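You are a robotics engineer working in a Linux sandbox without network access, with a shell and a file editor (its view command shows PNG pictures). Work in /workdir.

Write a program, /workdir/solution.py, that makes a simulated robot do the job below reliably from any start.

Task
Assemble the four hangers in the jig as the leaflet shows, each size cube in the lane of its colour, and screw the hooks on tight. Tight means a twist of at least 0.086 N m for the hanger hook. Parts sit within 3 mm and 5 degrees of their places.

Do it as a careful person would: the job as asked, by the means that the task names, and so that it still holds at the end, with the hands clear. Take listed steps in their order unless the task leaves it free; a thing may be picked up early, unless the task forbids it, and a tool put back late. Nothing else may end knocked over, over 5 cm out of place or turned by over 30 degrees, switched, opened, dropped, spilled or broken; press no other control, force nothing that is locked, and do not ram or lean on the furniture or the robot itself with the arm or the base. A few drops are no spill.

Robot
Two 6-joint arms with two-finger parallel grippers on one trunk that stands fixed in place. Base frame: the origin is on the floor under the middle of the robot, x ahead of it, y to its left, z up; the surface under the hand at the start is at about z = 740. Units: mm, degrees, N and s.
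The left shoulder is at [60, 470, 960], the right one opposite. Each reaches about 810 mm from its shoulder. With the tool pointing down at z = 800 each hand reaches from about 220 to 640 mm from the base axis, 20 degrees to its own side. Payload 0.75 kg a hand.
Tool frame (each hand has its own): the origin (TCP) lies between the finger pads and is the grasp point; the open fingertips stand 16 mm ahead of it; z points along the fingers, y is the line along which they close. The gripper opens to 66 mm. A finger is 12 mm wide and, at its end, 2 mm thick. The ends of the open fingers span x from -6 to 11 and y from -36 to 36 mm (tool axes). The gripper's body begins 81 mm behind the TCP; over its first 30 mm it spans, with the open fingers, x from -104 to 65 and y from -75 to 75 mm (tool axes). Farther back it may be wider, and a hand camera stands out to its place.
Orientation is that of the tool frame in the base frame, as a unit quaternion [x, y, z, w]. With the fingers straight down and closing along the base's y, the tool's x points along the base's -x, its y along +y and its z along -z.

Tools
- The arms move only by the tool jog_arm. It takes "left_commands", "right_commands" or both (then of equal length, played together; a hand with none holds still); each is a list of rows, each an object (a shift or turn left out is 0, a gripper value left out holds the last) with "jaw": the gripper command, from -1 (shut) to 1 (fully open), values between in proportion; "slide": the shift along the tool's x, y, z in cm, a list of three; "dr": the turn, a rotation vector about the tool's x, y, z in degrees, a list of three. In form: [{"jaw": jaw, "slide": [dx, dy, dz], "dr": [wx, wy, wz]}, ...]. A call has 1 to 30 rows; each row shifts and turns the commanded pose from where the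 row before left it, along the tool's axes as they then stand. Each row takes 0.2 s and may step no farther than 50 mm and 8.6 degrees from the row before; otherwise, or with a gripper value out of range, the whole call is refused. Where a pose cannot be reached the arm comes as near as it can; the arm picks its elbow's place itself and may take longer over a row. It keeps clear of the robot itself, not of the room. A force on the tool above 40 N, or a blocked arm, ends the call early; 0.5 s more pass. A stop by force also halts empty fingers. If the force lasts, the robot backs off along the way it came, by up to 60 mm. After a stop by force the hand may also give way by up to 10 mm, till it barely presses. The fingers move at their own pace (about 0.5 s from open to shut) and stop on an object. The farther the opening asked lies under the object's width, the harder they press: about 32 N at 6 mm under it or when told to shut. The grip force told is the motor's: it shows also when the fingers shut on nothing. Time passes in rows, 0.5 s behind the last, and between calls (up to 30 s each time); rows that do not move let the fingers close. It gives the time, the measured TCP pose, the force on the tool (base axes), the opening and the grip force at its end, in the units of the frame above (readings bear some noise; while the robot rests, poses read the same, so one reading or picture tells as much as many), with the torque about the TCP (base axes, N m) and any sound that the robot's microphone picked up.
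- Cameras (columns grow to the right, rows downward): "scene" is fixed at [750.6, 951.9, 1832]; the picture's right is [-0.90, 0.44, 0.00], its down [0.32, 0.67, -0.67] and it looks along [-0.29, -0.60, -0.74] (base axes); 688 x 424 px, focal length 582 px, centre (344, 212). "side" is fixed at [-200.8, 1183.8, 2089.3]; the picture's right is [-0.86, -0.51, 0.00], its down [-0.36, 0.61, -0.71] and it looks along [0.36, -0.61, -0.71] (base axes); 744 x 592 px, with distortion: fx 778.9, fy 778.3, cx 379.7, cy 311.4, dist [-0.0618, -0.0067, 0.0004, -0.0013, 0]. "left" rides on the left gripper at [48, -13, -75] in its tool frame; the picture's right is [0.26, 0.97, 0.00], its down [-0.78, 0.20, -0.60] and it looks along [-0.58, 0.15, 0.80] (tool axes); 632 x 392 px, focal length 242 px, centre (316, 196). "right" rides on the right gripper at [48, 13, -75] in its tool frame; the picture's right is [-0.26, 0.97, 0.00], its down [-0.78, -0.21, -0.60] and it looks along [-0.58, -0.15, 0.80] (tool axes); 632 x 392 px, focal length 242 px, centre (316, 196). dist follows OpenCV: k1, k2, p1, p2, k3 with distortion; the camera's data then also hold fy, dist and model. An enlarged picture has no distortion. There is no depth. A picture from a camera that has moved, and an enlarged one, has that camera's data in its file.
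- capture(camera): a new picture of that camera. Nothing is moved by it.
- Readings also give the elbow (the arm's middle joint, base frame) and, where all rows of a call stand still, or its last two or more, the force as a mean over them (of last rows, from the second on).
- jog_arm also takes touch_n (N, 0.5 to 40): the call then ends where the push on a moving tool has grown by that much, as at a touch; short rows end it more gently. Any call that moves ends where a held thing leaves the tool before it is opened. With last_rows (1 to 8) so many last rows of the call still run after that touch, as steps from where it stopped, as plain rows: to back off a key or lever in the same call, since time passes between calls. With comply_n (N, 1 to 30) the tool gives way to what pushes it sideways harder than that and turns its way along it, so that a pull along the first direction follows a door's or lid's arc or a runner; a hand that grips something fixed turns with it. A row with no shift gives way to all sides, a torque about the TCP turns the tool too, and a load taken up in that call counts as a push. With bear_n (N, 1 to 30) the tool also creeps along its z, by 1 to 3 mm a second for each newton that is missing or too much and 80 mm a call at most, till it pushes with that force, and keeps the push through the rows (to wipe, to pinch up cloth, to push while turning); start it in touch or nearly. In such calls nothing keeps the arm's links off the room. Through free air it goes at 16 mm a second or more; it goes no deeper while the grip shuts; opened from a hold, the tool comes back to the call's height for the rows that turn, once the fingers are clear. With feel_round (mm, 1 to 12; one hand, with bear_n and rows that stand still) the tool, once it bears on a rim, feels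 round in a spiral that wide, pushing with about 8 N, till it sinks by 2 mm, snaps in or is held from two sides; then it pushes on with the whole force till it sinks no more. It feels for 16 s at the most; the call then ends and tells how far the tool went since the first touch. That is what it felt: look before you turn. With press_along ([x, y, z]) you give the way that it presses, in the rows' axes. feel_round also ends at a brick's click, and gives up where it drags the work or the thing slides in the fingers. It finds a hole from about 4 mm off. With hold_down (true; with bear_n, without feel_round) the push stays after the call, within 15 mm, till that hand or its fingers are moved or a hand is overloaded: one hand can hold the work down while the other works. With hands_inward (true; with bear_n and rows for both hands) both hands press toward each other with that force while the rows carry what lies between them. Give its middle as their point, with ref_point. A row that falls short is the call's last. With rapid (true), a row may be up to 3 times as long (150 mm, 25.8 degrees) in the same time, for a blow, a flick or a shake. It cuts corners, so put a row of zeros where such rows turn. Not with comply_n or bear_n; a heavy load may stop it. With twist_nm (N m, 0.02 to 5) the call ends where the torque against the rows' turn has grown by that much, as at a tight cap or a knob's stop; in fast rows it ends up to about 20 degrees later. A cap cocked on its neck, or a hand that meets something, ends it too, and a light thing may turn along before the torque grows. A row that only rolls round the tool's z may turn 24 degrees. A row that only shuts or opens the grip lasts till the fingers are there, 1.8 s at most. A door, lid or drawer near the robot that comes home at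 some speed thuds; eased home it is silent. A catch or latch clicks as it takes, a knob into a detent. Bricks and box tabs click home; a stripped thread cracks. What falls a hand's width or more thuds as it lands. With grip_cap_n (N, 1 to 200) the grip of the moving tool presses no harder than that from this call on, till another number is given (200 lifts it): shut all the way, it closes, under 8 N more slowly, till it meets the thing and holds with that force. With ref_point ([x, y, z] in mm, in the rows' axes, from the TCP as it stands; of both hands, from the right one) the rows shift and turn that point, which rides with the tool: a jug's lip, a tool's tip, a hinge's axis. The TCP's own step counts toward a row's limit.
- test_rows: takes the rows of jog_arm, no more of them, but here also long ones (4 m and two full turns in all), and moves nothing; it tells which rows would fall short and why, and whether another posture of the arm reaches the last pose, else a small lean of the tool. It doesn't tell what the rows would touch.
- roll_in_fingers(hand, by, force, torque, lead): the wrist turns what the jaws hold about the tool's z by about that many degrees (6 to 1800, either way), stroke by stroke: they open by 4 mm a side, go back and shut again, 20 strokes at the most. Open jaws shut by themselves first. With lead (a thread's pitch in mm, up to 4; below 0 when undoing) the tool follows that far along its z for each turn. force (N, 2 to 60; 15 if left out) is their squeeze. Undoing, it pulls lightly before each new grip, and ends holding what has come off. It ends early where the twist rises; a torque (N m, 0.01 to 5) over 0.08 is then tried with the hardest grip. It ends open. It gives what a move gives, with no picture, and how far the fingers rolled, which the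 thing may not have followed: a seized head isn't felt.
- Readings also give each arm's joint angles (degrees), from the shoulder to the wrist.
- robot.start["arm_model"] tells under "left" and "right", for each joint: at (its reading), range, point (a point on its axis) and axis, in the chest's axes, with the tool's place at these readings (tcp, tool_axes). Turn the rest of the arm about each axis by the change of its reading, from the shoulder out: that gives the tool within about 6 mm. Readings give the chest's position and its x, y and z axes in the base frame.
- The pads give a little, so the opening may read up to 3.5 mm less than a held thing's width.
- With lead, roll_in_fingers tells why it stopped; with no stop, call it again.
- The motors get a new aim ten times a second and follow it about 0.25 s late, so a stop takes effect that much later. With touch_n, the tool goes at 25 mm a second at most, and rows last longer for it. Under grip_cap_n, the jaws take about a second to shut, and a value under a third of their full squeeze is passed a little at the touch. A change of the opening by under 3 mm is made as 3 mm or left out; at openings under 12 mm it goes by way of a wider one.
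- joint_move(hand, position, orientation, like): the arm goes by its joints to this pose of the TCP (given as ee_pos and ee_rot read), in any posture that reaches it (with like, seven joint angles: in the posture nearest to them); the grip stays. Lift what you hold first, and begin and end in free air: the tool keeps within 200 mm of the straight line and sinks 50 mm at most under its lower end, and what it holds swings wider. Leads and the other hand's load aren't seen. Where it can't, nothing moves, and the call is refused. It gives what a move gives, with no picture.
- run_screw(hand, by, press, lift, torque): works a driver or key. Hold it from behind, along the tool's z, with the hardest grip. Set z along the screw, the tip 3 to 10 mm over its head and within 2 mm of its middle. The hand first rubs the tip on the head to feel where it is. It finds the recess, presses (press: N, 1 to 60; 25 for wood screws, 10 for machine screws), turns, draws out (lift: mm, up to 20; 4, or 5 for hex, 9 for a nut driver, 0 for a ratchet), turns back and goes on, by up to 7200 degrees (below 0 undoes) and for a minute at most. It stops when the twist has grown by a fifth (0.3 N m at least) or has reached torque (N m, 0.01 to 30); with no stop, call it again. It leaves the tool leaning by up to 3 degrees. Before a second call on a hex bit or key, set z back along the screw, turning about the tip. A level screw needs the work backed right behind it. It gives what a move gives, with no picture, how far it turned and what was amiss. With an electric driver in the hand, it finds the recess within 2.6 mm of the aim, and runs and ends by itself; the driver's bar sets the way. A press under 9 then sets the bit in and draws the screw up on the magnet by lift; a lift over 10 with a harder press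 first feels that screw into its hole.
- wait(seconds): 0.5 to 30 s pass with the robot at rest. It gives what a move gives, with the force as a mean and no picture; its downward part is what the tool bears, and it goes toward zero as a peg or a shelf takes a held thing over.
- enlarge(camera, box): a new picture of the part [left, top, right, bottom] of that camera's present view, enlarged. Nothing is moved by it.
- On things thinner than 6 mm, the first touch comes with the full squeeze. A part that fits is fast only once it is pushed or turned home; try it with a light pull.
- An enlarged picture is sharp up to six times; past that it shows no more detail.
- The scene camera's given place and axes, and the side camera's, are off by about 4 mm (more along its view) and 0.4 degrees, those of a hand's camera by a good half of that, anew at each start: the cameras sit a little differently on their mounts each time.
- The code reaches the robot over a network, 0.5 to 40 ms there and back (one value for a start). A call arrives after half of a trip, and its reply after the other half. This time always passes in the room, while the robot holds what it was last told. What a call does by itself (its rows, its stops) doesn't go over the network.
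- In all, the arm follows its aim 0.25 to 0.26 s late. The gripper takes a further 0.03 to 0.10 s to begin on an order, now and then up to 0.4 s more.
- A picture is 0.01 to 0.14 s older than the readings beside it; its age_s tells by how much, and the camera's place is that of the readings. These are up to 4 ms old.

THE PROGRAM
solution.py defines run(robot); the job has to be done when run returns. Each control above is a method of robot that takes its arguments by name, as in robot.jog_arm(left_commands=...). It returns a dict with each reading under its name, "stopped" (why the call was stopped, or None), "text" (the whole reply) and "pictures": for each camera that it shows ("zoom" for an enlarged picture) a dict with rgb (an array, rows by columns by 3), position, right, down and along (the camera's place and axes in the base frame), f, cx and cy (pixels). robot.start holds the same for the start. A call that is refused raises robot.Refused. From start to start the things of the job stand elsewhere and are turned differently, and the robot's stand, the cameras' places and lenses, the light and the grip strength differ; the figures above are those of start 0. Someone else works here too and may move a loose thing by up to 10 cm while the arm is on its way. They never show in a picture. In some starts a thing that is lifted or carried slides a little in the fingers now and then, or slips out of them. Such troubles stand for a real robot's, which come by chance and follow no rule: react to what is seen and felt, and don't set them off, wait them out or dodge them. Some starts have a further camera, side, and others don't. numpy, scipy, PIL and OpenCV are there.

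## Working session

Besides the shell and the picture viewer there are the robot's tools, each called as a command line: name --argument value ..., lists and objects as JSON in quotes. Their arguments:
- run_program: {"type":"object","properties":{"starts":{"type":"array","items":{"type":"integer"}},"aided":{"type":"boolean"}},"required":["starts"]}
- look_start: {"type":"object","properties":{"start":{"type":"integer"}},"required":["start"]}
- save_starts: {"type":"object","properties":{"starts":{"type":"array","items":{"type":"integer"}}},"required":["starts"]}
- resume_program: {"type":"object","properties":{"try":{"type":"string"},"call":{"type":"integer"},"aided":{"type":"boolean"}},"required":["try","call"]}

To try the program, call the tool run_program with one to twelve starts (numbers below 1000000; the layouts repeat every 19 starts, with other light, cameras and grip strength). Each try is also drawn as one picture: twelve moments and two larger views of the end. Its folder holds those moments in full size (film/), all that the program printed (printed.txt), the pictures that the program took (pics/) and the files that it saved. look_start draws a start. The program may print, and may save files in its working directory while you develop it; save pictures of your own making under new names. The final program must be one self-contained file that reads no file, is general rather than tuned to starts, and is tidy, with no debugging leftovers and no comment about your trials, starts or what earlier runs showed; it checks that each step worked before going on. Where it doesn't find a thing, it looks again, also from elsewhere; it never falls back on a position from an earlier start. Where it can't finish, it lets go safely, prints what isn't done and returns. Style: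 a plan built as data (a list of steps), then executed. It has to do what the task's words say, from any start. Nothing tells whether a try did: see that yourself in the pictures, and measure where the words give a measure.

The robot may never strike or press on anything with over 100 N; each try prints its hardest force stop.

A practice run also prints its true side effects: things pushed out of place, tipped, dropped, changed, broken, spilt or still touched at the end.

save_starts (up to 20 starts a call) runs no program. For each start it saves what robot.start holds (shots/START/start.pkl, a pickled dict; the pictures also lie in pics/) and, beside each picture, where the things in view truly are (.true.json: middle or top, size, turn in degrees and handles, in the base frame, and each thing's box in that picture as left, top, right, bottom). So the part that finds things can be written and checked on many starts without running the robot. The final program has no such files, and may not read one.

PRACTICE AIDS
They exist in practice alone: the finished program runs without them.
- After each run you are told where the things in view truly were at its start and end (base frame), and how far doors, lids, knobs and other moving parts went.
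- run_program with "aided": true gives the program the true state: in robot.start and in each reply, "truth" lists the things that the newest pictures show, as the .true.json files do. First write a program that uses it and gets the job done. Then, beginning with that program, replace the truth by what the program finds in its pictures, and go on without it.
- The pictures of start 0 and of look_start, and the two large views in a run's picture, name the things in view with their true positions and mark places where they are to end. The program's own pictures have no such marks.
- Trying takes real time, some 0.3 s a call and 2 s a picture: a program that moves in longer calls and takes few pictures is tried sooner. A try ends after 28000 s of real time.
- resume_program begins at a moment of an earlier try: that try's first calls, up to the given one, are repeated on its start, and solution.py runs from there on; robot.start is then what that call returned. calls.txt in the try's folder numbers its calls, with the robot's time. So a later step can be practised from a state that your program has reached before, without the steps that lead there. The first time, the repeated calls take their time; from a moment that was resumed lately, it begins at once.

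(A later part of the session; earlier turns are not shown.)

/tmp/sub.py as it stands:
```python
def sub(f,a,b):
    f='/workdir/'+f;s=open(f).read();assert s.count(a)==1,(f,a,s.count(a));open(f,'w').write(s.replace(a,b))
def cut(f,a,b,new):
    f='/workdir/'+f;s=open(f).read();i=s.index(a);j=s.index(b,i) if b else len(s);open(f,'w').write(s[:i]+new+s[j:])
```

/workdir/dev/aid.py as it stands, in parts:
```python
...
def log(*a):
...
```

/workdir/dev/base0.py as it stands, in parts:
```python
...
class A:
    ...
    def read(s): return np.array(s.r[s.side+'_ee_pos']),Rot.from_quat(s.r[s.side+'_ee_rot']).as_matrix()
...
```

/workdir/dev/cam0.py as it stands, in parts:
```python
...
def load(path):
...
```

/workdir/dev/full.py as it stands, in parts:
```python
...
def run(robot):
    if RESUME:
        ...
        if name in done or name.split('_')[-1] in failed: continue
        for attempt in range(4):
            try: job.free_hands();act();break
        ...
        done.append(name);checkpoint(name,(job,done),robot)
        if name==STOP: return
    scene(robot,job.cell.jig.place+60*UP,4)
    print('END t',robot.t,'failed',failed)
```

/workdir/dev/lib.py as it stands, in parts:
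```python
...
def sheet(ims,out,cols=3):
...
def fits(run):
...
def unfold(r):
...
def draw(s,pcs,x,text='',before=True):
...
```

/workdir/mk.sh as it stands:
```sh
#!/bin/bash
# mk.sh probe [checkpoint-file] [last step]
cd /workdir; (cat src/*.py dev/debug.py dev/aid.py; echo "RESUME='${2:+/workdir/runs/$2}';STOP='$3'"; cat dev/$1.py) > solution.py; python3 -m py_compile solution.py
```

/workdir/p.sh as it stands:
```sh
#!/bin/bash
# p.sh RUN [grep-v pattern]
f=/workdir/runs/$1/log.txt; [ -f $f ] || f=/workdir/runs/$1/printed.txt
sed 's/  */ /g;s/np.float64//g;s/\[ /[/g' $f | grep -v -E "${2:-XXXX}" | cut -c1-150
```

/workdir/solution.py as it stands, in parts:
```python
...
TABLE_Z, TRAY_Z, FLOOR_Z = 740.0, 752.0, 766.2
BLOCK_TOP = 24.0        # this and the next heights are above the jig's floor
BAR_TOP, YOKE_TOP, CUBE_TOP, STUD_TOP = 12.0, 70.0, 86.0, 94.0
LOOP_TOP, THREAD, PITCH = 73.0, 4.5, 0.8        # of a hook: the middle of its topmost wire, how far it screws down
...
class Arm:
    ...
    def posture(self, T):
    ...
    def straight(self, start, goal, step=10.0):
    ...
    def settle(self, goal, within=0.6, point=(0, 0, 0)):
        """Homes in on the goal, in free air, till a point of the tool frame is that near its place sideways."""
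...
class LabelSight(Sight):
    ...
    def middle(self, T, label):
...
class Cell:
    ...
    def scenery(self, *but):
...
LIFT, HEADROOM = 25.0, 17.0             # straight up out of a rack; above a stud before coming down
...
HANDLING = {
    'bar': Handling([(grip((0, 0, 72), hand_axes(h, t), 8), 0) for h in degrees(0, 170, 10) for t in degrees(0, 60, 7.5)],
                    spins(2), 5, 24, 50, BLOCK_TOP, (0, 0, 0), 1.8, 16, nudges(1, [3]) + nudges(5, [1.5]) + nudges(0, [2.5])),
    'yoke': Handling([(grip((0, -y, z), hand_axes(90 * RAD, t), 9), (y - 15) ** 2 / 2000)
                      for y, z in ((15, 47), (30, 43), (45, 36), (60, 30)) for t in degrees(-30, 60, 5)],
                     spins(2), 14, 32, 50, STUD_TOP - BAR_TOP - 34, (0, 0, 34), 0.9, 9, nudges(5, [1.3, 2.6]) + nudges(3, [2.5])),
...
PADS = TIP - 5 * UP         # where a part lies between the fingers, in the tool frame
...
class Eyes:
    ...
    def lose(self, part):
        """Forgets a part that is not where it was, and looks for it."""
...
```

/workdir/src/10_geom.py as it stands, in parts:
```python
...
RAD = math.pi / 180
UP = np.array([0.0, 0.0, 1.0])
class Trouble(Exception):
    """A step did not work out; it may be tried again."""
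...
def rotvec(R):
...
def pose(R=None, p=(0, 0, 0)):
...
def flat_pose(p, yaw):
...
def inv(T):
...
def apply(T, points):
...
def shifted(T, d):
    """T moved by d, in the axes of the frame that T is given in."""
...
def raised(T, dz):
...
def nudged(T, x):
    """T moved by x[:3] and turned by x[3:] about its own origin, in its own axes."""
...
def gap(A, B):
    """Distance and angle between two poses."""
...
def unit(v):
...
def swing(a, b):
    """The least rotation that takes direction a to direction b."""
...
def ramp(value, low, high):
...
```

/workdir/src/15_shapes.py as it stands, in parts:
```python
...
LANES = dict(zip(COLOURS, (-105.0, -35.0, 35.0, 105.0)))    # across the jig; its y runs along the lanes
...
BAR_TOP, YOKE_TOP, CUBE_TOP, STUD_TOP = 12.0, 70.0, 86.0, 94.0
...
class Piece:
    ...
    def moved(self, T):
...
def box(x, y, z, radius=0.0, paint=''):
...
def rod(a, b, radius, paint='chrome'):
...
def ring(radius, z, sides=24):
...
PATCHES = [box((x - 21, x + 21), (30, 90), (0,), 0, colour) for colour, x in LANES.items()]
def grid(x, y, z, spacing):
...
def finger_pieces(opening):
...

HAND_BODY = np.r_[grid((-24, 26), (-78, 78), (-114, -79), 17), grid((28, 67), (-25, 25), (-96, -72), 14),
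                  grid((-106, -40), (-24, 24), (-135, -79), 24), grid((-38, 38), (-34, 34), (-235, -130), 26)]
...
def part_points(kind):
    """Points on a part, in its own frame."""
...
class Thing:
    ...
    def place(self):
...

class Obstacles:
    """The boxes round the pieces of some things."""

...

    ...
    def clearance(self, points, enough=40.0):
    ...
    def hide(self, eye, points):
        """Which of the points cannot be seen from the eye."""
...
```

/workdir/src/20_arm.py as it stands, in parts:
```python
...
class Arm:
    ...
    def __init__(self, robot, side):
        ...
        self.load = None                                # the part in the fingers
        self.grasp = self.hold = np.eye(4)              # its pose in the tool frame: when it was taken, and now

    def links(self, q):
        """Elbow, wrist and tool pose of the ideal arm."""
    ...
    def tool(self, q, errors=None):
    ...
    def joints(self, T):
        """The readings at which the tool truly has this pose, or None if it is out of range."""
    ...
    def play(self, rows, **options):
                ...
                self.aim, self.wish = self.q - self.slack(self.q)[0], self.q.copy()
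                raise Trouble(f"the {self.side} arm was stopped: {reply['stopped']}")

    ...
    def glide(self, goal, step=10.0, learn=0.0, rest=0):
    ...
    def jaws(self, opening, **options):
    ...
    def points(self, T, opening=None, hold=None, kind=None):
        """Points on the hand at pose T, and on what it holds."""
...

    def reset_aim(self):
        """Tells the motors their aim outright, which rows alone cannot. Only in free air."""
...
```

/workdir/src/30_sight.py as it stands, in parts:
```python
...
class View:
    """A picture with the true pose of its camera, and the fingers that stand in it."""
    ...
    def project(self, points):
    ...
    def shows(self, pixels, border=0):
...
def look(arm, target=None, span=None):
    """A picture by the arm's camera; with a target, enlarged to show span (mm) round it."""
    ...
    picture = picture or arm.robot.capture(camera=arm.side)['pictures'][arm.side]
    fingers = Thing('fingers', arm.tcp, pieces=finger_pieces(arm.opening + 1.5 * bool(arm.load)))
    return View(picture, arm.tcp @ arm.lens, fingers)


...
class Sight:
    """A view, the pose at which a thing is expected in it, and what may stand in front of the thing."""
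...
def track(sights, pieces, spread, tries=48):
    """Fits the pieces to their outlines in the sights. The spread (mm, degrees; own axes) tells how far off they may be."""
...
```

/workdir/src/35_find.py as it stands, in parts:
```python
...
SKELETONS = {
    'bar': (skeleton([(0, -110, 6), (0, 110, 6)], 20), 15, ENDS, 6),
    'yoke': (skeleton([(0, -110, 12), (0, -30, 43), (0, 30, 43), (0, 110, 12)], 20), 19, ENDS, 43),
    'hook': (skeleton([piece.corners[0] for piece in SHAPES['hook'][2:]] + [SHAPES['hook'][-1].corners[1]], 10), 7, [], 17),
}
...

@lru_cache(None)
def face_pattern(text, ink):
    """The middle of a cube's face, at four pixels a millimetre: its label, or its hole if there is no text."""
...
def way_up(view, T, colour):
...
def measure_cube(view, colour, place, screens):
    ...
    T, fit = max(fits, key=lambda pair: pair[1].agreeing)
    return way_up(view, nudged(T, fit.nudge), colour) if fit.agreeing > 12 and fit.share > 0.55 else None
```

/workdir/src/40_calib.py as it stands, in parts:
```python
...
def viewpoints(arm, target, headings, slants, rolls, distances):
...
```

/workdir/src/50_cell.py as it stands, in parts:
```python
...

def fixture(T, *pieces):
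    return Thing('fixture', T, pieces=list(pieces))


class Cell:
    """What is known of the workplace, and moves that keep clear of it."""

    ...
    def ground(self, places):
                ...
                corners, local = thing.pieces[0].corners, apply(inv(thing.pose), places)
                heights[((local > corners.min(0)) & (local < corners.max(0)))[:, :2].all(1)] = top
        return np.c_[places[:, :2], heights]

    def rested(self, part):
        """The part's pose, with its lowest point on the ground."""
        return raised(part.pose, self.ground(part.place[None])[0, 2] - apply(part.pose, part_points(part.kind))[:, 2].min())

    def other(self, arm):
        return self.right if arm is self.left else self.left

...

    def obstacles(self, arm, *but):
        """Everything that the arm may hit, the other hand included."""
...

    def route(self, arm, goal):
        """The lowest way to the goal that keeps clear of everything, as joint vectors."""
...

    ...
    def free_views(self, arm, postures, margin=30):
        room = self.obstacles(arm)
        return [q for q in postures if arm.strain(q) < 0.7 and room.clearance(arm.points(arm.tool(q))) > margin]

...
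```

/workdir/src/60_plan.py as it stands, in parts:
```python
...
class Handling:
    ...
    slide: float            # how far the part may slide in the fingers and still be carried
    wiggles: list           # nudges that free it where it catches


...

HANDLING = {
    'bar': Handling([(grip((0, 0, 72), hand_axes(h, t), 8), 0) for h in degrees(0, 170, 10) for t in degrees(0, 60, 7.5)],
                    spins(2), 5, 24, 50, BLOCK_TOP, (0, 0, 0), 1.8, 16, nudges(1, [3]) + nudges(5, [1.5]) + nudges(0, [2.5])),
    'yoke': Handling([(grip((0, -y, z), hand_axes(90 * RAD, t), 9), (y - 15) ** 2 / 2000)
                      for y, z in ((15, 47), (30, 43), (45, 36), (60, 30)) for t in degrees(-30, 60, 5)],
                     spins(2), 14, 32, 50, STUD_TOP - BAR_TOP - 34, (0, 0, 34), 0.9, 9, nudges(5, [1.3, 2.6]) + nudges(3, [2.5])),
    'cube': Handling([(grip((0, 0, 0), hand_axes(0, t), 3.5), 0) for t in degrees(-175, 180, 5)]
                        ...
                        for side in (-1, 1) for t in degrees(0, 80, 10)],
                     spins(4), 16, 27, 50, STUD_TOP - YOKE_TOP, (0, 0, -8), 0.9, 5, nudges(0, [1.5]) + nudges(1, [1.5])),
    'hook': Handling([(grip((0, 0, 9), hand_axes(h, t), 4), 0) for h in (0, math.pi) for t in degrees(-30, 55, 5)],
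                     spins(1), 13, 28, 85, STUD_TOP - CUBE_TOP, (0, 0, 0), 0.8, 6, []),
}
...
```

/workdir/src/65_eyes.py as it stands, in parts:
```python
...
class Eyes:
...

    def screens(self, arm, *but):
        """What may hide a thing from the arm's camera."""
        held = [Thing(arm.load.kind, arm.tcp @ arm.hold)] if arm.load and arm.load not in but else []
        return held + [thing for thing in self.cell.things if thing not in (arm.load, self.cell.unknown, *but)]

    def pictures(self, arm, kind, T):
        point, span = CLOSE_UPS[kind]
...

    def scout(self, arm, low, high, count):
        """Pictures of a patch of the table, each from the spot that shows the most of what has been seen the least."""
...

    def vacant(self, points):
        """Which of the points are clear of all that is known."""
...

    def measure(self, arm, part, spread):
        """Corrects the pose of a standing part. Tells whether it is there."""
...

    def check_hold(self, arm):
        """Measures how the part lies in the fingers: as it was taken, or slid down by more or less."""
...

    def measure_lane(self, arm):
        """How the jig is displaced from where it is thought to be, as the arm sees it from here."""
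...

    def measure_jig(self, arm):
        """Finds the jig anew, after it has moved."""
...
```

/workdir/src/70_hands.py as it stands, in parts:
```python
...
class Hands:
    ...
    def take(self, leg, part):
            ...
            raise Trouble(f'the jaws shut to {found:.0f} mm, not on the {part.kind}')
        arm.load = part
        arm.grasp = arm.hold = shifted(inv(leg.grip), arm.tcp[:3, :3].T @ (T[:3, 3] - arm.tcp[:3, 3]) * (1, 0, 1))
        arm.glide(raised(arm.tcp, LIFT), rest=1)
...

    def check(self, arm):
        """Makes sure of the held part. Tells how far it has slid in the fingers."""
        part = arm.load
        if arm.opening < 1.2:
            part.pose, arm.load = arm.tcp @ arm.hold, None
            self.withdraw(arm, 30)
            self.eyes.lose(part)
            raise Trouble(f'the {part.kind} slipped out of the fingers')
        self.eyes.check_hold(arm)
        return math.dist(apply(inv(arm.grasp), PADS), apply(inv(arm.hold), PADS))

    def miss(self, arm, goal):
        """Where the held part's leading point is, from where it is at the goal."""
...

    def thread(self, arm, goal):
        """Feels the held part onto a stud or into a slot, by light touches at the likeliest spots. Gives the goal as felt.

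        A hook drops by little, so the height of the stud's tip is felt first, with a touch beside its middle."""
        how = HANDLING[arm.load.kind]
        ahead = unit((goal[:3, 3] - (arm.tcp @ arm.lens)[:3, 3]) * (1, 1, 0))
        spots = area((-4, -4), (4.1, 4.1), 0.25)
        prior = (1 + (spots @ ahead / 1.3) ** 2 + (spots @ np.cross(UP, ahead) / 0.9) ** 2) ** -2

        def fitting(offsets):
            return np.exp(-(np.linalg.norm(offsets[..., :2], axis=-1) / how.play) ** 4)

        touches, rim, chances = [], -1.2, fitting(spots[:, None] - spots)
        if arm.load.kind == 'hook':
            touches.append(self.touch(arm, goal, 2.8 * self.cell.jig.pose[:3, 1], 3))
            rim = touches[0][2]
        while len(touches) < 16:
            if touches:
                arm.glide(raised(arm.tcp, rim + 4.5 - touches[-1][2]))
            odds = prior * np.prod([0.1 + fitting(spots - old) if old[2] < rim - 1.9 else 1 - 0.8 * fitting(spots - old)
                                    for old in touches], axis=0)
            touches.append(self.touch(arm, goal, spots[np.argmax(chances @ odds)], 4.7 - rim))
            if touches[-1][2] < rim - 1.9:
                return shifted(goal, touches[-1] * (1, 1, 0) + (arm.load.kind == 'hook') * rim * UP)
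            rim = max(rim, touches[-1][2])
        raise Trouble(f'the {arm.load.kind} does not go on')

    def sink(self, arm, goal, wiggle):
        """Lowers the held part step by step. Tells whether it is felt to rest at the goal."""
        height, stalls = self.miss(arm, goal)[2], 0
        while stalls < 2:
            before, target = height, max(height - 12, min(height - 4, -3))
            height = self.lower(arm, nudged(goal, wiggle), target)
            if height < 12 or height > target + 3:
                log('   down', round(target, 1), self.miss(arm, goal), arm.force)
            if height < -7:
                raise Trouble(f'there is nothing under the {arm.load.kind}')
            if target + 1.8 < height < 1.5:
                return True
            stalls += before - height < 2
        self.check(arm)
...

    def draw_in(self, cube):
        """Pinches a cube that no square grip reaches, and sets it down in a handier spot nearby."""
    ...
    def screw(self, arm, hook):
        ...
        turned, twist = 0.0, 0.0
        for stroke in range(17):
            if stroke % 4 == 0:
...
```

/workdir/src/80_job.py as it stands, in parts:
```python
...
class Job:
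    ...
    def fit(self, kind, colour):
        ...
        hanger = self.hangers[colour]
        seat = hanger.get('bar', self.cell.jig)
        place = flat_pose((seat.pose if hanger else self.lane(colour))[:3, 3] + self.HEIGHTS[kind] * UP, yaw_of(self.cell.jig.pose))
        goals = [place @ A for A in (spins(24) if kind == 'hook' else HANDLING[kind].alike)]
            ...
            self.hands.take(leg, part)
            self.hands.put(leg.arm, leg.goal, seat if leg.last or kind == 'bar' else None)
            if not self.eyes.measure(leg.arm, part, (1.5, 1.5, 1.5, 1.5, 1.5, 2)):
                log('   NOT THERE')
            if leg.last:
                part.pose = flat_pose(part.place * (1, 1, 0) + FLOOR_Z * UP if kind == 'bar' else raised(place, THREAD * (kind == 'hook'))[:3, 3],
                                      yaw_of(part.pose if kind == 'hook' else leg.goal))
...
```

```bash
cd /workdir; rm -rf runs/00* runs/01*; cat > /tmp/e1.py <<'EOF'
exec(open('/tmp/sub.py').read())
# shapes
cut('src/15_shapes.py','HAND_BODY = ','@lru_cache(None)\ndef part_points','''HAND_BOXES = [((-24, 26), (-78, 78), (-114, -79)), ((28, 67), (-25, 25), (-96, -72)),
              ((-106, -40), (-24, 24), (-135, -79)), ((-38, 38), (-34, 34), (-235, -130))]
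HAND_BODY = np.concatenate([grid(*spans, spacing) for spans, spacing in zip(HAND_BOXES, (17, 14, 24, 26))])


''')
sub('src/15_shapes.py','''class Obstacles:
''','''def fixture(T, *pieces):
    return Thing('fixture', T, pieces=list(pieces))


class Obstacles:
''')
sub('src/50_cell.py','''def fixture(T, *pieces):
    return Thing('fixture', T, pieces=list(pieces))


''','')
# arm
sub('src/20_arm.py','''    def reset_aim(self):''','''    def fingers(self, T):
        return fixture(T, *finger_pieces(self.opening + 1.5 * bool(self.load)))

    def body(self):
        """The forearm and the hand as they stand."""
        elbow, wrist, _ = self.links(self.q + self.errors[:6])
        fore = fixture(pose(swing(UP, wrist - elbow), elbow + self.errors[6:9]), box((-45, 45), (-45, 45), (0, self.fore + 45)))
        return [fore, self.fingers(self.tcp), fixture(self.tcp, *[box(*spans) for spans in HAND_BOXES])]

    def carried(self):
        return [Thing(self.load.kind, self.tcp @ self.hold)] if self.load else []

    def reset_aim(self):''')
sub('src/20_arm.py','''                raise Trouble(f"the {self.side} arm was stopped: {reply['stopped']}")''','''                self.slipped = 'left the tool' in reply['stopped']
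                raise Trouble(f"the {self.side} arm was stopped: {reply['stopped']}")''')
sub('src/20_arm.py','''        self.grasp = self.hold = np.eye(4)  ''','''        self.slipped = False
        self.grasp = self.hold = np.eye(4)  ''')
sub('src/30_sight.py','''    fingers = Thing('fingers', arm.tcp, pieces=finger_pieces(arm.opening + 1.5 * bool(arm.load)))
    return View(picture, arm.tcp @ arm.lens, fingers)''','''    return View(picture, arm.tcp @ arm.lens, arm.fingers(arm.tcp))''')
# cell
sub('src/50_cell.py','''                heights[((local > corners.min(0)) & (local < corners.max(0)))[:, :2].all(1)] = top''','''                heights[((local > corners.min(0) - 4) & (local < corners.max(0) + 4))[:, :2].all(1)] = top''')
cut('src/50_cell.py','    def rested(','    def other(','''    def rested(self, part):
        """The part's pose, with its lowest point on the ground if it is near it."""
        rise = self.ground(part.place[None])[0, 2] - apply(part.pose, part_points(part.kind))[:, 2].min()
        return raised(part.pose, rise * (abs(rise) < 4))

''')
cut('src/50_cell.py','    def obstacles(','    def route(','''    def around(self, arm, *but):
        """Everything that the arm may hit, the other arm included."""
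        other = self.other(arm)
        return [thing for thing in self.things if thing not in (arm.load, other.load, *but)] + other.body() + (
            [] if other.load in but else other.carried())

    def obstacles(self, arm, *but):
        return Obstacles(self.around(arm, *but))

''')
sub('src/50_cell.py','''room.clearance(arm.points(arm.tool(q))) > margin]''','''room.clearance(arm.points(arm.tool(q)), margin) >= margin]''')
# plan
cut('src/60_plan.py','    wiggles: list ','HANDLING = {','''

''')
sub('src/60_plan.py',''', 1.8, 16, nudges(1, [3]) + nudges(5, [1.5]) + nudges(0, [2.5])),''',''', 1.0, 16),''')
sub('src/60_plan.py',''', 0.9, 9, nudges(5, [1.3, 2.6]) + nudges(3, [2.5])),''',''', 0.9, 9),''')
sub('src/60_plan.py',''', 0.9, 5, nudges(0, [1.5]) + nudges(1, [1.5])),''',''', 0.9, 5),''')
sub('src/60_plan.py',''', 0.8, 6, []),''',''', 1.0, 6),''')
# eyes
cut('src/65_eyes.py','    def screens(','    def pictures(','''    def screens(self, arm, *but):
        """What may hide a thing from the arm's camera."""
        return self.cell.around(arm, self.cell.unknown, *but) + ([] if arm.load in but else arm.carried())

''')
cut('src/65_eyes.py','    def scout(','    def vacant(','''    def tour(self, arm, options, marks, count, *but):
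        """Visits some of the postures: each time the one that shows the most marks, or shows them from a new side."""
        frame, fingers = View(arm.whole_view, arm.lens), Obstacles([arm.fingers(np.eye(4))])
        room, shown, rays = Obstacles(self.screens(arm, *but)), [], []
        for T in map(arm.tool, options):
            local, eye = apply(inv(T), marks), apply(T, frame.eye)
            shown.append((frame.shows(frame.project(local), 15) & ~fingers.hide(frame.eye, local) & ~room.hide(eye, marks))
                         * ramp(np.linalg.norm(marks - eye, axis=1), 520, 300))
            rays.append(unit(marks - eye))
        shown, rays = np.array(shown), np.array(rays)
        worth = shown.copy()
        for _ in range(min(count, len(options))):
            best = int(np.argmax(worth.sum(1) / (4 + np.linalg.norm(options - arm.q, axis=1))))
            log('   tour', len(options), round(shown[best].mean(), 2))
            worth *= 1 - shown[best] * (1 - 0.55 * ramp(np.linalg.norm(rays - rays[best], axis=2), 0.2, 0.9))
            worth[best] = 0
            self.cell.travel(arm, options[best])
            yield

    def scout(self, arm, low, high, count):
        """Pictures of a patch of the table."""
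        cell = self.cell
        cell.make_room(arm)
        arm.jaws(66)
        options = cell.free_views(arm, [q for target in cell.ground(area(low + 40, high, 90)) for q in viewpoints(
            arm, target, (0,), (0, 18, 36), (-40, 0, 40), (290,))])
        for _ in self.tour(arm, options, cell.ground(area(low, high, 30)) + 12 * UP, count):
            yield look(arm)

''')
cut('src/65_eyes.py','    def measure(self','    def check_hold(','''    def measure(self, arm, part, spread, views=None):
        """Corrects the pose of a part that lies still, from new pictures and those given. Tells whether it is there."""
        level, screens, views = flat_pose(part.place, 0), self.screens(arm, part), [] if views is None else views
        views[:0] = self.pictures(arm, part.kind, part.pose)
        pieces = part.pieces[:1] if part.kind == 'cube' else part.pieces
        fit = track([Sight(view, level, screens) for view in views], [piece.moved(inv(level) @ part.pose) for piece in pieces], spread)
        log('   measure', part.kind, fit.nudge[:3], fit.nudge[3:] / RAD, round(fit.share, 2), fit.sought)
        if fit.share < (0.36 if part.kind == 'cube' else 0.5) or fit.agreeing < 15:
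            return False
        part.pose = nudged(level, fit.nudge) @ inv(level) @ part.pose
        if part.kind == 'cube':
            part.pose = way_up(views[0], part.pose, part.colour)
        return True

''')
cut('src/65_eyes.py','    def measure_lane(','    def measure_jig(','''    def watch(self, arm):
        """Has the idle hand's camera tell how the held part stands to the jig, and corrects the hold by that."""
        cell, jig, part = self.cell, self.cell.jig, arm.load
        idle, T = cell.other(arm), arm.tcp @ arm.hold
        ends = apply(T, [(0, y, 8) for y in (-122, 122)])
        marks = np.r_[ends, ends, ends, apply(T, SKELETONS[part.kind][0][0][::2]),
                      apply(jig.pose, [(x + 15, y, 2) for x in LANES.values() for y in (-60, 60)])]
        idle.jaws(66)
        options = cell.free_views(idle, viewpoints(idle, (T[:3, 3] + jig.place) / 2, (-50, -25, 0, 25, 50), (22, 36, 50),
                                                   (-60, -30, 0, 30, 60), (230, 290)), 55)
        floor = self.screens(idle, jig) + [fixture(jig.pose, *jig.pieces[1:])]
        sights, used = [], 0
        for _ in self.tour(idle, options, marks, 4, part):
            whole = look(idle)
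            seen = jig.pose
            for kinds, spread in (((Sight,), (5, 5, 4, 1, 1, 1.5)), ((Sight, LabelSight), (1.5, 1.5, 2, 0.6, 0.6, 0.6))):
                fit = track([kind(whole, seen, floor) for kind in kinds], PATCHES, spread)
                seen = nudged(seen, fit.nudge)
            log('   watch jig', (inv(jig.pose) @ seen)[:3, 3], rotvec((inv(jig.pose) @ seen)[:3, :3]) / RAD, round(fit.share, 2), fit.sought)
            if fit.share > 0.5 and fit.agreeing > 40:
                views = [whole] + [look(idle, end, 90) for end in ends if whole.shows(whole.project(end), 10)]
                sights += [Sight(view, seen @ inv(jig.pose) @ T, self.screens(idle, part)) for view in views]
                used += 1
            if used == 2:
                break
        fit = track(sights, part.pieces, (4, 4, 3, 3, 3, 2)) if sights else None
        if not fit or fit.share < 0.45:
            raise Trouble(f'the {part.kind} is not to be seen over the jig')
        log('   watch', fit.nudge[:3], fit.nudge[3:] / RAD, round(fit.share, 2), fit.sought)
        arm.hold = nudged(arm.hold, fit.nudge)

    def measure_stud(self, arm, hanger):
        """How the stud's tip is displaced from where it is thought to be, seen past the held part from two sides."""
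        bar, cube = hanger['bar'], hanger.get('cube')
        tip, above, frame = raised(bar.pose, STUD_TOP), arm.tcp, View(arm.whole_view, arm.lens)
        carried, room = Obstacles([arm.fingers(np.eye(4)), Thing(arm.load.kind, arm.hold)]), self.cell.obstacles(arm)
        marks = apply(tip, np.r_[ring(5, 1, 8), ring(5, -8, 8)])
        stands = [T for step in product(range(-48, 49, 8), range(-48, 49, 8), (2, 18)) for T in [shifted(above, step)]
                  if frame.shows(frame.project(local := apply(inv(T), marks)), 20).all() and not carried.hide(frame.eye, local).any()
                  and arm.joints(T) is not None and room.clearance(arm.points(T), 6) >= 6]
        if not stands:
            raise Trouble('the stud is hidden')
        rays = unit(tip[:3, 3] - np.array([apply(T, frame.eye) for T in stands]))
        ways = np.array([gap(T, above)[0] for T in stands])
        merits = np.minimum(abs(np.cross(rays[:, None], rays)[..., 2]), 0.24) - 0.002 * (ways[:, None] + ways)
        views = []
        for index in divmod(int(merits.argmax()), len(stands)):
            arm.glide(stands[index], step=14, rest=2)
            views.append((look(arm, tip[:3, 3] - 9 * UP, 36), self.screens(arm, bar, cube)))
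        log('   pair', len(stands), round(merits.max(), 2), ways[list(divmod(int(merits.argmax()), len(stands)))])
        start, doubts = tip, (2, 5)
        if cube:
            fit = track([Sight(view, cube.pose, screens) for view, screens in views], cube.pieces[:1], (3, 3, 1.5, 0.3, 0.3, 4))
            log('   cube under', fit.nudge[:3], fit.nudge[3:] / RAD, round(fit.share, 2), fit.sought)
            if fit.share > 0.4:
                start, doubts = shifted(tip, cube.pose[:3, :3] @ fit.nudge[:3]), (0.6, 2)
        stud = [rod((0, 0, -24), (0, 0, -10), 2.5), bar.pieces[-1].moved(pose(p=-STUD_TOP * UP))]
        sights = [Sight(view, start, screens + [cube] * bool(cube)) for view, screens in views]
        for doubt in doubts:
            fit = track(sights, stud, (doubt, doubt, 0.8, 1, 1, 0.01))
            log('   stud', fit.nudge[:3], fit.nudge[3:] / RAD, round(fit.share, 2), fit.sought, len(sights))
            if fit.share > 0.4:
                return nudged(start, fit.nudge)[:3, 3] - tip[:3, 3]
        raise Trouble('the stud is not to be seen')

''')
sub('src/35_find.py','fit.agreeing > 12 and fit.share > 0.55','fit.agreeing > 12 and fit.share > 0.45')
EOF
python3 /tmp/e1.py; sed -n 15,45p src/60_plan.py
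```

```text
def backed(T, distance):
    """The hand drawn back, halfway between its own axis and straight up."""
    return shifted(T, distance * unit(UP - T[:3, 2]))


@dataclass
class Handling:
    """How a kind of part is taken and set down."""
    grips: list             # tool poses in the part's frame, each with a cost
    alike: list             # turns that leave the part as it was
    width: float            # between the pads
    opening: float          # of the jaws, on the way in and out
    hover: float            # from how far the hand comes in
    entry: float            # how far above its place the part meets the stud or slot
    lead: tuple             # the point of the part that meets it
    play: float             # how far off that may be
    slide: float            # how far the part may slide in the fingers and still be carried


HANDLING = {
    'bar': Handling([(grip((0, 0, 72), hand_axes(h, t), 8), 0) for h in degrees(0, 170, 10) for t in degrees(0, 60, 7.5)],
                    spins(2), 5, 24, 50, BLOCK_TOP, (0, 0, 0), 1.0, 16),
    'yoke': Handling([(grip((0, -y, z), hand_axes(90 * RAD, t), 9), (y - 15) ** 2 / 2000)
                      for y, z in ((15, 47), (30, 43), (45, 36), (60, 30)) for t in degrees(-30, 60, 5)],
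                     spins(2), 14, 32, 50, STUD_TOP - BAR_TOP - 34, (0, 0, 34), 0.9, 9),
    'cube': Handling([(grip((0, 0, 0), hand_axes(0, t), 3.5), 0) for t in degrees(-175, 180, 5)]
                     + [(grip((0, 0, 0), rot_x(side * 90 * RAD) @ hand_axes(0, t), 3.5), 0)
                        for side in (-1, 1) for t in degrees(0, 80, 10)],
                     spins(4), 16, 27, 50, STUD_TOP - YOKE_TOP, (0, 0, -8), 0.9, 5),
    'hook': Handling([(grip((0, 0, 9), hand_axes(h, t), 4), 0) for h in (0, math.pi) for t in degrees(-30, 55, 5)],
                     spins(1), 13, 28, 85, STUD_TOP - CUBE_TOP, (0, 0, 0), 1.0, 6),
```

```bash
cd /workdir; cat > /tmp/e2.py <<'EOF'
exec(open('/tmp/sub.py').read())
sub('src/70_hands.py','''        arm.load = part
''','''        arm.load, arm.slipped = part, False
''')
cut('src/70_hands.py','    def check(self','    def miss(','''    def check(self, arm):
        """Makes sure of the held part. Tells how far it has slid in the fingers."""
        part = arm.load
        if arm.opening < 1.2 or arm.slipped:
            part.pose = arm.tcp @ arm.hold
            self.let_go(arm, HANDLING[part.kind].opening, 50)
            self.eyes.lose(part)
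            raise Trouble(f'the {part.kind} slipped out of the fingers')
        self.eyes.check_hold(arm)
        return math.dist(apply(inv(arm.grasp), PADS), apply(inv(arm.hold), PADS))

''')
cut('src/70_hands.py','    def thread(self','    def draw_in(','''    def thread(self, arm, goal):
        """Feels the held part onto a stud, by light touches at the likeliest spots. Gives the goal as felt, or None.

        A hook drops by little, so the height of the stud's tip is felt first, with a touch on either side of its middle."""
        how, hook = HANDLING[arm.load.kind], arm.load.kind == 'hook'
        ahead = unit((goal[:3, 3] - (arm.tcp @ arm.lens)[:3, 3]) * (1, 1, 0))
        spots = area((-4, -4), (4.1, 4.1), 0.25)
        prior = (1 + (spots @ ahead / 1.5) ** 2 + (spots @ np.cross(UP, ahead) / 1.1) ** 2) ** -1.5

        def fitting(offsets):
            return np.exp(-(np.linalg.norm(offsets[..., :2], axis=-1) / (1.3 * how.play)) ** 4)

        def touch(spot, depth):
            if touches:
                arm.glide(raised(arm.tcp, max(rim, touches[-1][2]) + 4.5 - touches[-1][2]))
            touches.append(self.touch(arm, goal, spot, depth))
            return max(rim, touches[-1][2])

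        touches, rim, chances = [], -2.5 if hook else -1.2, fitting(spots[:, None] - spots)
        for side in (-1, 1) if hook else ():
            rim = touch(4 * side * self.cell.jig.pose[:3, 1], 3)
        for _ in range(6):
            odds = prior * np.prod([0.1 + fitting(spots - old) if old[2] < rim - 1.9 else 1 - 0.9 * fitting(spots - old)
                                    for old in touches], axis=0)
            rim = touch(spots[np.argmax(chances @ odds)], 4.7 - rim)
            if touches[-1][2] < rim - 1.9:
                return shifted(goal, touches[-1] * (1, 1, 0) + hook * (rim + THREAD) * UP)
        return None

    def sink(self, arm, goal):
        """Lowers the held part step by step, till it rests on something. Tells how far above the goal that is."""
        height, stalls = self.miss(arm, goal)[2], 0
        while stalls < 2 and height > -7:
            before, target = height, max(height - 12, min(height - 4, -3))
            height = self.lower(arm, goal, target)
            if height < 12 or height > target + 3:
                log('   down', round(target, 1), self.miss(arm, goal), arm.force)
            if target + 1.8 < height < 1.5:
                break
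            stalls += before - height < 2
        return height

    def press_home(self, arm, goal):
        """Lowers the held part to the goal. Where its ends catch, it is lifted and set straight. Tells whether it got there."""
        kind = arm.load.kind
        clear = {'bar': BLOCK_TOP + 10, 'yoke': BLOCK_TOP - BAR_TOP + 8}.get(kind)
        for attempt in range(3 if clear else 1):
            if attempt or kind == 'bar':
                arm.glide(raised(arm.tcp, clear - self.miss(arm, goal)[2]), rest=2)
                self.check(arm)
                self.eyes.watch(arm)
                goal = shifted(goal, self.miss(arm, goal) * (1, 1, 0) * (kind == 'yoke'))
                arm.settle(raised(goal, clear - 3) @ inv(arm.hold), 0.8, apply(arm.hold, HANDLING[kind].lead))
            height = self.sink(arm, goal)
            if height > 2.6 and kind != 'bar':
                self.check(arm)
                height = self.miss(arm, goal)[2]
            if -(2.5 if kind == 'hook' else 7) < height < 2.6:
                return True
            log('   STUCK', kind, self.miss(arm, goal))
        return False

    def mount(self, arm, goal, hanger):
        """Sets the held part down at the goal: a bar in its slots, anything else on the stud of the hanger."""
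        part, how = arm.load, HANDLING[arm.load.kind]
        self.cell.travel(arm, arm.posture(raised(goal, how.entry + HEADROOM) @ inv(arm.hold)))
        for _ in range(3 if hanger else 1):
            felt = goal
            if hanger:
                self.check(arm)
                felt = shifted(goal, self.eyes.measure_stud(arm, hanger))
                arm.glide(raised(felt, how.entry + 8) @ inv(arm.hold), learn=0.5, rest=1)
                self.check(arm)
                felt = self.thread(arm, felt)
            if felt is not None and self.press_home(arm, felt):
                part.pose = felt
                self.let_go(arm, how.opening, how.hover)
                return
            self.lift_clear(arm, goal)
        raise Trouble(f'the {part.kind} does not go into its place')

    def lift_clear(self, arm, goal):
        """Lifts the held part straight up, off the stud or out of the slots."""
        rise = HANDLING[arm.load.kind].entry + HEADROOM - self.miss(arm, goal)[2]
        arm.glide(raised(arm.tcp, max(rise, 0)), rest=1)

    def set_down(self, arm, goal):
        """Sets the held part down at the goal, or on whatever stops it above there."""
        part, how = arm.load, HANDLING[arm.load.kind]
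        if np.linalg.norm(self.miss(arm, goal)[:2]) > 20:
            self.cell.travel(arm, arm.posture(raised(goal, LIFT) @ inv(arm.hold)))
            self.check(arm)
        arm.settle(raised(goal, np.clip(self.miss(arm, goal)[2], 5, 18)) @ inv(arm.hold))
        if self.sink(arm, goal) > 2.6:
            self.check(arm)
            goal = arm.tcp @ arm.hold
        part.pose = goal
        self.let_go(arm, how.opening, how.hover)

    def put_back(self, arm):
        """Sets the held part down where it was taken from; a hook beside its peg."""
        part = arm.load
        self.check(arm)
        if np.linalg.norm(self.miss(arm, part.pose)[:2]) > 20:
            clear = FLOOR_Z + HEADROOM + (BLOCK_TOP if part.kind == 'bar' else STUD_TOP)
            arm.glide(raised(arm.tcp, max(clear - apply(arm.tcp @ arm.hold, HANDLING[part.kind].lead)[2], 0)))
        goal = part.pose
        if part.kind == 'hook':
            room = self.cell.scenery(part)
            arm.glide(raised(arm.tcp, max(LIFT - self.miss(arm, goal)[2], 0)))
            goal = max((shifted(goal, step) for step in ring(17, 0, 12)),
                       key=lambda T: room.clearance(arm.points(raised(T, 20) @ inv(arm.hold), 28)))
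        self.set_down(arm, goal)

''')
sub('src/70_hands.py','for stroke in range(17):','for stroke in range(26):')
sub('src/80_job.py','''        seat = hanger.get('bar', self.cell.jig)
        place = flat_pose((seat.pose if hanger else self.lane(colour))[:3, 3]''','''        place = flat_pose((hanger['bar'].pose if hanger else self.lane(colour))[:3, 3]''')
sub('src/80_job.py','''            self.hands.put(leg.arm, leg.goal, seat if leg.last or kind == 'bar' else None)
''','''            if leg.last or kind == 'bar':
                self.hands.mount(leg.arm, leg.goal, hanger)
            else:
                self.hands.set_down(leg.arm, leg.goal)
''')
sub('src/80_job.py','''flat_pose(part.place * (1, 1, 0) + FLOOR_Z * UP if kind == 'bar' else raised(place, THREAD * (kind == 'hook'))[:3, 3],''','''flat_pose(raised(place, THREAD * (kind == 'hook'))[:3, 3],''')
EOF
python3 /tmp/e2.py; grep -h "^\[jig" runs/032_start{0,6,9}/log.txt; ./mk.sh full 032_start6/ck_jig.pkl; sed -i "s/STOP=''/STOP='bar_'+'X'/" solution.py; ./p.sh 032_start6 | grep -E "bar (red|yellow|green|blue):|^\[" | head
```

```text
[jig call 59 t 102 cpu 8]
[jig call 79 t 131 cpu 9]
[jig call 67 t 116 cpu 9]
[calibrate call 39 t 83 cpu 5]
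[survey call 64 t 107 cpu 9]
[jig call 79 t 131 cpu 9]
 131 79 f63 bar blue: left from [598.06 327.84 752.23] to [596.39 1.9 766.19] tilt 45 45 cost 1.98
[bar_blue_t0 call 182 t 224 cpu 19]
[bar_blue_t1 call 258 t 291 cpu 27]
[bar_blue_t2 call 321 t 340 cpu 35]
[bar_blue_t3 call 322 t 340 cpu 35]
```

```bash
cd /workdir; python3 - <<'EOF'
exec(open('/tmp/sub.py').read())
sub('dev/full.py',"        if name==STOP: return\n","")
sub('dev/full.py',"        for attempt in range(4):","        if STOP and name.startswith(STOP): return\n        for attempt in range(4):")
EOF
./mk.sh full 032_start6/ck_jig.pkl yoke
```

```text
(no output)
```

resume_program --try "032_start6" --call 79 --aided true

```text
start 6: the program ran to its end; ended at 526 s after 330 calls; force stops 0; side effects: none; picture: runs/033_start6/film.png
truly, at the start (base frame, mm): hanger jig middle [515.0, 30.0, 771.0], turned -90.0 degrees; hanger bar middle [485.0, 333.0, 799.0], turned -90.0 degrees; hanger yoke middle [485.0, -273.0, 781.0], turned -90.0 degrees; red size cube middle [699.0, 358.0, 748.0], turned -51.0 degrees; hanger bar middle [540.0, 333.0, 799.0], turned -90.0 degrees; hanger yoke middle [540.0, -273.0, 781.0], turned -90.0 degrees; yellow size cube middle [361.0, 262.0, 760.0], turned 76.0 degrees; hanger bar middle [595.0, 333.0, 799.0], turned -90.0 degrees; hanger yoke middle [595.0, -273.0, 781.0], turned -90.0 degrees; green size cube middle [444.0, 405.0, 760.0], turned -109.0 degrees; hanger bar middle [650.0, 333.0, 799.0], turned -90.0 degrees; hanger yoke middle [650.0, -273.0, 781.0], turned -90.0 degrees; blue size cube middle [330.0, 400.0, 748.0], turned 116.0 degrees; hanger hook middle [405.0, -175.0, 789.0], turned 0.0 degrees; hanger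 hook middle [405.0, -243.0, 789.0], turned 0.0 degrees; hanger hook middle [405.0, -311.0, 789.0], turned 0.0 degrees
truly, at the end (base frame, mm): hanger jig middle [491.0, 27.0, 771.0], turned -100.0 degrees; hanger bar middle [457.0, 33.0, 813.0], turned 80.0 degrees; hanger yoke middle [485.0, -273.0, 781.0], turned -90.0 degrees; red size cube middle [699.0, 358.0, 748.0], turned -51.0 degrees; hanger bar middle [388.0, 44.0, 813.0], turned -100.0 degrees; hanger yoke middle [540.0, -273.0, 781.0], turned -90.0 degrees; yellow size cube middle [361.0, 262.0, 760.0], turned 76.0 degrees; hanger bar middle [594.0, 8.0, 813.0], turned -100.0 degrees; hanger yoke middle [595.0, -273.0, 781.0], turned -90.0 degrees; green size cube middle [444.0, 405.0, 760.0], turned -109.0 degrees; hanger bar middle [526.0, 21.0, 813.0], turned -100.0 degrees; hanger yoke middle [650.0, -273.0, 781.0], turned -90.0 degrees; blue size cube middle [330.0, 400.0, 748.0], turned 116.0 degrees; hanger hook middle [405.0, -175.0, 789.0], turned 0.0 degrees; hanger hook middle [405.0, -243.0, 789.0], turned 0.0 degrees; hanger hook middle [405.0, -311.0, 789.0], turned 0.0 degrees
  330  231 f63    STUCK bar [ 5.18 -2.48 10.77]
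  347  250 f73    STUCK bar [ 9.12  3.2  14.13]
  364  270 f83    STUCK bar [ 3.89 -0.16  3.35]
  366  271 f83 TROUBLE bar_red the bar does not go into its place
  429  322 f108    STUCK bar [ 5.81 -3.93  8.98]
  446  339 f118    STUCK bar [4.03 0.13 4.07]
  462  356 f128    STUCK bar [ 5.59 -0.75  5.5 ]
  464  357 f128 TROUBLE bar_red the bar does not go into its place
```

```bash
cd /workdir; ./p.sh 033_start6 | head -120
```

```text
 0 79 f0 bar blue: left from [598.06 327.84 752.23] to [596.39 1.9 766.19] tilt 45 45 cost 1.98
 141 84 f1 measure bar [3.04 0.43 -1.43] [0.27 -0.38 -0.4 ] 0.73 398
 143 87 f2 measure bar [0.82 -0.81 -0.69] [0.09 0.06 -0.13] 0.72 393
 148 93 f6 hold bar [-0.01 0. 0.21] [0.6 -1.16 -0.55] 0.74 0.73 430 3.3 
 155 97 f10 hold bar [-0.85 -0.17 -0.62] [0.7 -0.32 -1.53] 0.68 0.66 435 3.8 
 156 98 f10 tour 19 0.83
 160 100 f12 watch jig [1.69 1.59 -2.53] [1.05 0.46 0.76] 0.77 162
 160 102 f12 tour 19 0.77
 165 104 f14 watch jig [-0.07 1.69 -1.62] [0.69 -0.46 -1.01] 0.7 128
 165 106 f15 watch [4.99 -1.81 0.03] [-1.36 -1.75 1.31] 0.65 1083
 170 111 f15 down 6.9 [-0.36 0.53 5.62] [-0.5 0.3 1.2]
 171 112 f15 down -3 [0.66 0.25 -1.24] [-2.3 2. 3.4]
 172 113 f15 down -5.2 [1.62 -0.37 -1.31] [0. 1.8 4. ]
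 176 118 f16 measure bar [2.91 1.12 2.06] [-0.36 -1.17 -0.03] 0.68 413
[bar_blue call 118 t 176 cpu 4]
 176 118 f16 bar green: left from [653.06 327.4 752.28] to [527.62 14.98 766.19] tilt 30 30 cost 1.68
 188 123 f17 measure bar [3.01 0.68 -2.2 ] [0.11 0.23 -0.67] 0.71 530
 190 126 f18 measure bar [1.22 -0.01 0.39] [0.13 0.11 0.04] 0.75 550
 195 132 f22 hold bar [-0.94 -1.23 -0.14] [-0.07 -0.53 0.48] 0.69 0.61 570 3.8 
 203 136 f26 hold bar [0.1 -1.31 1.47] [0.22 -0.27 0.14] 0.73 0.69 575 3.8 
 204 137 f26 tour 8 0.87
 208 139 f28 watch jig [-0.06 1.14 -1.15] [0.43 -0.34 -0.27] 0.73 132
 208 141 f28 tour 8 0.78
 213 143 f30 watch jig [-0.22 1.11 -3.12] [1.94 -0.26 -0.18] 0.77 95
 213 145 f31 watch [2.72 2.56 1.73] [1.01 -1.24 -0.01] 0.69 1225
 219 150 f31 down 7.0 [-0.34 -4.5 11.96] [1.4 -1.3 3.9]
 220 151 f31 down -0.0 [0.75 -0.48 1.45] [0.7 -0.5 3.3]
 221 152 f31 down -3 [2.29 -1.2 1.59] [-0.6 0.1 4.6]
 222 153 f31 down -3 [2.29 -1.38 1.54] [-1.6 1.3 3.7]
 226 158 f32 measure bar [2.09 0.68 0.38] [-0.22 -0. -0.21] 0.76 506
[bar_green call 158 t 226 cpu 7]
 226 158 f32 bar yellow: left from [489. 328.54 752.4 ] to [458.85 28.05 766.19] tilt 15 15 cost 1.54
 243 165 f33 measure bar [-2.01 0.37 -1.15] [0.02 -0.19 -0.99] 0.75 455
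 245 168 f34 measure bar [-0.55 0.64 -0.98] [0.14 0.13 -0.06] 0.7 425
 249 174 f38 hold bar [-1.43 0.58 -0.34] [0.88 0.65 -0.21] 0.65 0.65 413 3.5 
 264 179 f42 hold bar [-1.43 1.24 0.38] [0.55 0. -0.51] 0.67 0.68 413 3.5 
 265 180 f42 tour 2 0.73
 269 182 f44 watch jig [-0.68 1.89 -1.67] [0.22 0.17 0.23] 0.74 117
 269 184 f44 tour 2 0.73
 276 186 f46 watch jig [0.99 -1.02 0.82] [0.8 0.22 0.61] 0.65 104
 276 188 f47 watch [2.05 -0.29 0.75] [-0.22 -0.27 -0.32] 0.49 1107
 280 192 f47 down 6.3 [-0.74 -0.41 5.98] [-0.2 -0.2 0.6]
 281 193 f47 down -3 [-0.3 -0.24 0.17] [-2.9 2.2 6.2]
 285 198 f48 measure bar [0.92 -0.49 0.64] [-0.72 -0.37 -0.14] 0.74 465
[bar_yellow call 198 t 285 cpu 10]
 285 198 f48 bar red: left from [543.66 328.1 752.3 ] to [390.09 41.13 766.19] tilt 0 0 cost 1.5
 297 203 f49 measure bar [0.93 1.56 -1.89] [-0.14 -0.37 -0.89] 0.81 612
 299 206 f50 measure bar [0.51 0.21 -0.47] [0.02 -0.14 -0. ] 0.81 658
 303 211 f54 hold bar [-0.45 1.11 0.1 ] [-0.2 -0.08 -0.02] 0.8 0.78 716 3.5 
 312 215 f58 hold bar [-0.57 1.1 0.58] [-0.11 -0.21 0.04] 0.8 0.79 721 3.5 
 313 216 f58 tour 3 0.82
 319 218 f60 watch jig [0.81 1.47 -2.58] [1.46 -0.26 -0.22] 0.79 90
 319 220 f60 tour 3 0.57
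 322 222 f62 watch jig [0.26 1.82 -2.86] [1.38 -0.28 -0.25] 0.77 93
 322 224 f63 watch [-3.22 1.31 -0.92] [-0.47 2.13 -0.5 ] 0.65 1045
 327 229 f63 down 8.4 [2.44 -0.35 12.58] [-0.3 3.2 6.2]
 329 230 f63 down 0.6 [4.97 -2.24 10.66] [-2.2 3.7 15.9]
 330 231 f63 down -1.3 [5.18 -2.48 10.77] [-0.6 3.1 14.9]
 330 231 f63 STUCK bar [5.18 -2.48 10.77]
 332 234 f68 hold bar [-4.06 0.77 1.3 ] [-0.28 2.46 2.13] 0.79 0.75 733 3.5 
 334 235 f68 tour 3 0.82
 336 237 f70 watch jig [0.42 1.42 -3.12] [1.7 -0.24 -0.14] 0.78 88
 336 239 f70 tour 3 0.57
 339 241 f72 watch jig [0.22 1.9 -2.91] [1.53 -0.26 -0.24] 0.77 94
 339 243 f73 watch [0.21 -1.18 6.12] [-1.53 1.44 0.09] 0.6 1062
 343 247 f73 down 17.6 [2.34 1.66 21.37] [0. 3.3 5.3]
 344 248 f73 down 9.4 [4.32 4.03 15.12] [-0.3 4.6 10.1]
 346 249 f73 down 3.1 [6.71 3.17 14.55] [-3.1 7.8 15.4]
 347 250 f73 down 2.6 [9.12 3.2 14.13] [-3.1 8.8 14.8]
 347 250 f73 STUCK bar [9.12 3.2 14.13]
 349 253 f78 hold bar [-7.13 0.87 3.06] [-0.54 6.23 1.31] 0.39 0.77 696 3.5 SLID
 350 254 f78 tour 3 0.82
 353 256 f80 watch jig [0.4 1.45 -2.83] [1.46 -0.35 -0.37] 0.76 90
 353 258 f80 tour 3 0.57
 356 260 f82 watch jig [0.14 1.7 -2.9 ] [1.49 -0.26 -0.23] 0.79 92
 356 262 f83 watch [-0.41 -0.79 3.69] [-0.67 0.97 0.08] 0.6 1039
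 361 267 f83 down 6.6 [0.43 0.17 7.46] [0.8 0.7 1.6]
 362 268 f83 down -3 [2.42 0.34 3.34] [-2.3 3.4 9.4]
 363 269 f83 down -3 [3.49 0.04 3.35] [-0.9 3.9 14.7]
 364 270 f83 down -3 [3.89 -0.16 3.35] [-0.1 4.4 14.4]
 364 270 f83 STUCK bar [3.89 -0.16 3.35]
 366 271 f83 TROUBLE bar_red the bar does not go into its place
[bar_red_t0 call 272 t 366 cpu 17]
 366 274 f88 hold bar [-10.83 0.61 3.76] [-0.71 9.46 1.1 ] 0.26 0.79 680 3.5 SLID
 374 278 f93 hold bar [-9.96 1.29 1.22] [0.14 7.54 1.36] 0.22 0.78 697 3.5 SLID
 379 282 f93 down 5.4 [0.68 -0.69 4.76] [0.7 0.4 1.2]
 380 283 f93 down -3 [4.77 -0.06 1.79] [-1.2 0.7 9.6]
 381 284 f93 down -3 [3.81 -0.1 -0.58] [-0.1 0.8 7. ]
 385 287 f93 bar red: left from [545.1 329.87 752.62] to [390.09 41.13 766.19] tilt 1 0 cost 1.5
 395 293 f94 measure bar [-0.8 -0.18 -1.71] [0.03 -0.04 -0.15] 0.81 611
 397 296 f95 measure bar [0.22 0.45 -0.43] [0.01 0.02 0.05] 0.8 667
 401 301 f99 hold bar [0.51 1.14 -0.38] [-0.14 -0.83 0.13] 0.8 0.78 718 3.5 
 409 305 f103 hold bar [0.41 1.07 -0. ] [-0.12 -0.87 0.18] 0.8 0.8 724 3.5 
 411 306 f103 tour 4 0.82
 417 308 f105 watch jig [0.85 1.36 -2.95] [1.43 -0.31 -0.22] 0.78 94
 417 310 f105 tour 4 0.79
 420 312 f107 watch jig [1.02 0.07 -2.47] [1.65 -0.25 -0.38] 0.77 65
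 420 314 f108 watch [-4.5 3.27 -2.8 ] [-0.43 2.13 -0.55] 0.54 1011
 425 319 f108 down 7.7 [1.87 -1.21 12.05] [0. 2.3 5.1]
 426 320 f108 down 0.1 [4.26 -2.68 9.13] [-1.9 2.8 16.3]
 427 321 f108 down -2.9 [5.62 -3.65 8.98] [-1.9 3.2 16. ]
 429 322 f108 down -3 [5.81 -3.93 8.98] [-0.2 1.1 17.2]
 429 322 f108 STUCK bar [5.81 -3.93 8.98]
 430 325 f113 hold bar [-3.4 0.74 0.88] [-0.1 1.5 2.8] 0.78 0.76 748 3.5 
 432 326 f113 tour 2 0.82
 435 328 f115 watch jig [0.61 1.36 -2.92] [1.67 -0.14 -0.14] 0.78 86
 435 330 f115 tour 2 0.63
 438 332 f117 watch jig [0.78 1.47 -3.19] [1.24 -0.1 -0.11] 0.78 73
 438 333 f118 watch [-0.58 -0.63 5.31] [-1.68 2.08 -0.12] 0.56 770
 441 335 f118 down 19.2 [2.6 1.21 23.23] [-0.8 2.4 4.8]
 443 336 f118 down 11.2 [1. -0.19 10.38] [0.8 -0.9 0.8]
 444 337 f118 down -1.6 [3.33 0.61 4.08] [-0.5 3.1 15. ]
 445 338 f118 down -3 [3.98 0.46 4.05] [-0.4 3.9 15.4]
 446 339 f118 down -3 [4.03 0.13 4.07] [-1. 3.2 14. ]
 446 339 f118 STUCK bar [4.03 0.13 4.07]
 448 342 f123 hold bar [-7.58 0.62 2.18] [-0.51 6.35 2.26] 0.29 0.8 708 3.5 SLID
 450 343 f123 tour 3 0.63
 451 345 f125 watch jig [1.26 1.68 -3.2 ] [1.42 0.07 0.15] 0.77 74
 451 346 f125 tour 3 0.82
 454 348 f127 watch jig [0.63 1.03 -2.74] [1.52 -0.22 -0.18] 0.77 90
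```

```bash
cd /workdir; python3 - <<'EOF'
exec(open('/workdir/dev/lib.py').read())
F=fits('033_start6')
ims=[]
for n in (60,62):
    S,pcs,sp=unfold(F[n]);ims.append(draw(S[0],pcs,F[n]['nudge'],str(n)))
S,pcs,sp=unfold(F[63])
for s in S: ims.append(draw(s,pcs,F[63]['nudge'],'63'));print(s.view.eye)
sheet(ims,'/tmp/s.png',3)
EOF
```

```text
[ 489.55 -186.84  968.84]
[ 489.55 -186.84  968.84]
[ 489.55 -186.84  968.84]
[ 489.42 -186.66  971.27]
[ 489.42 -186.66  971.27]
[ 489.42 -186.66  971.27]
```

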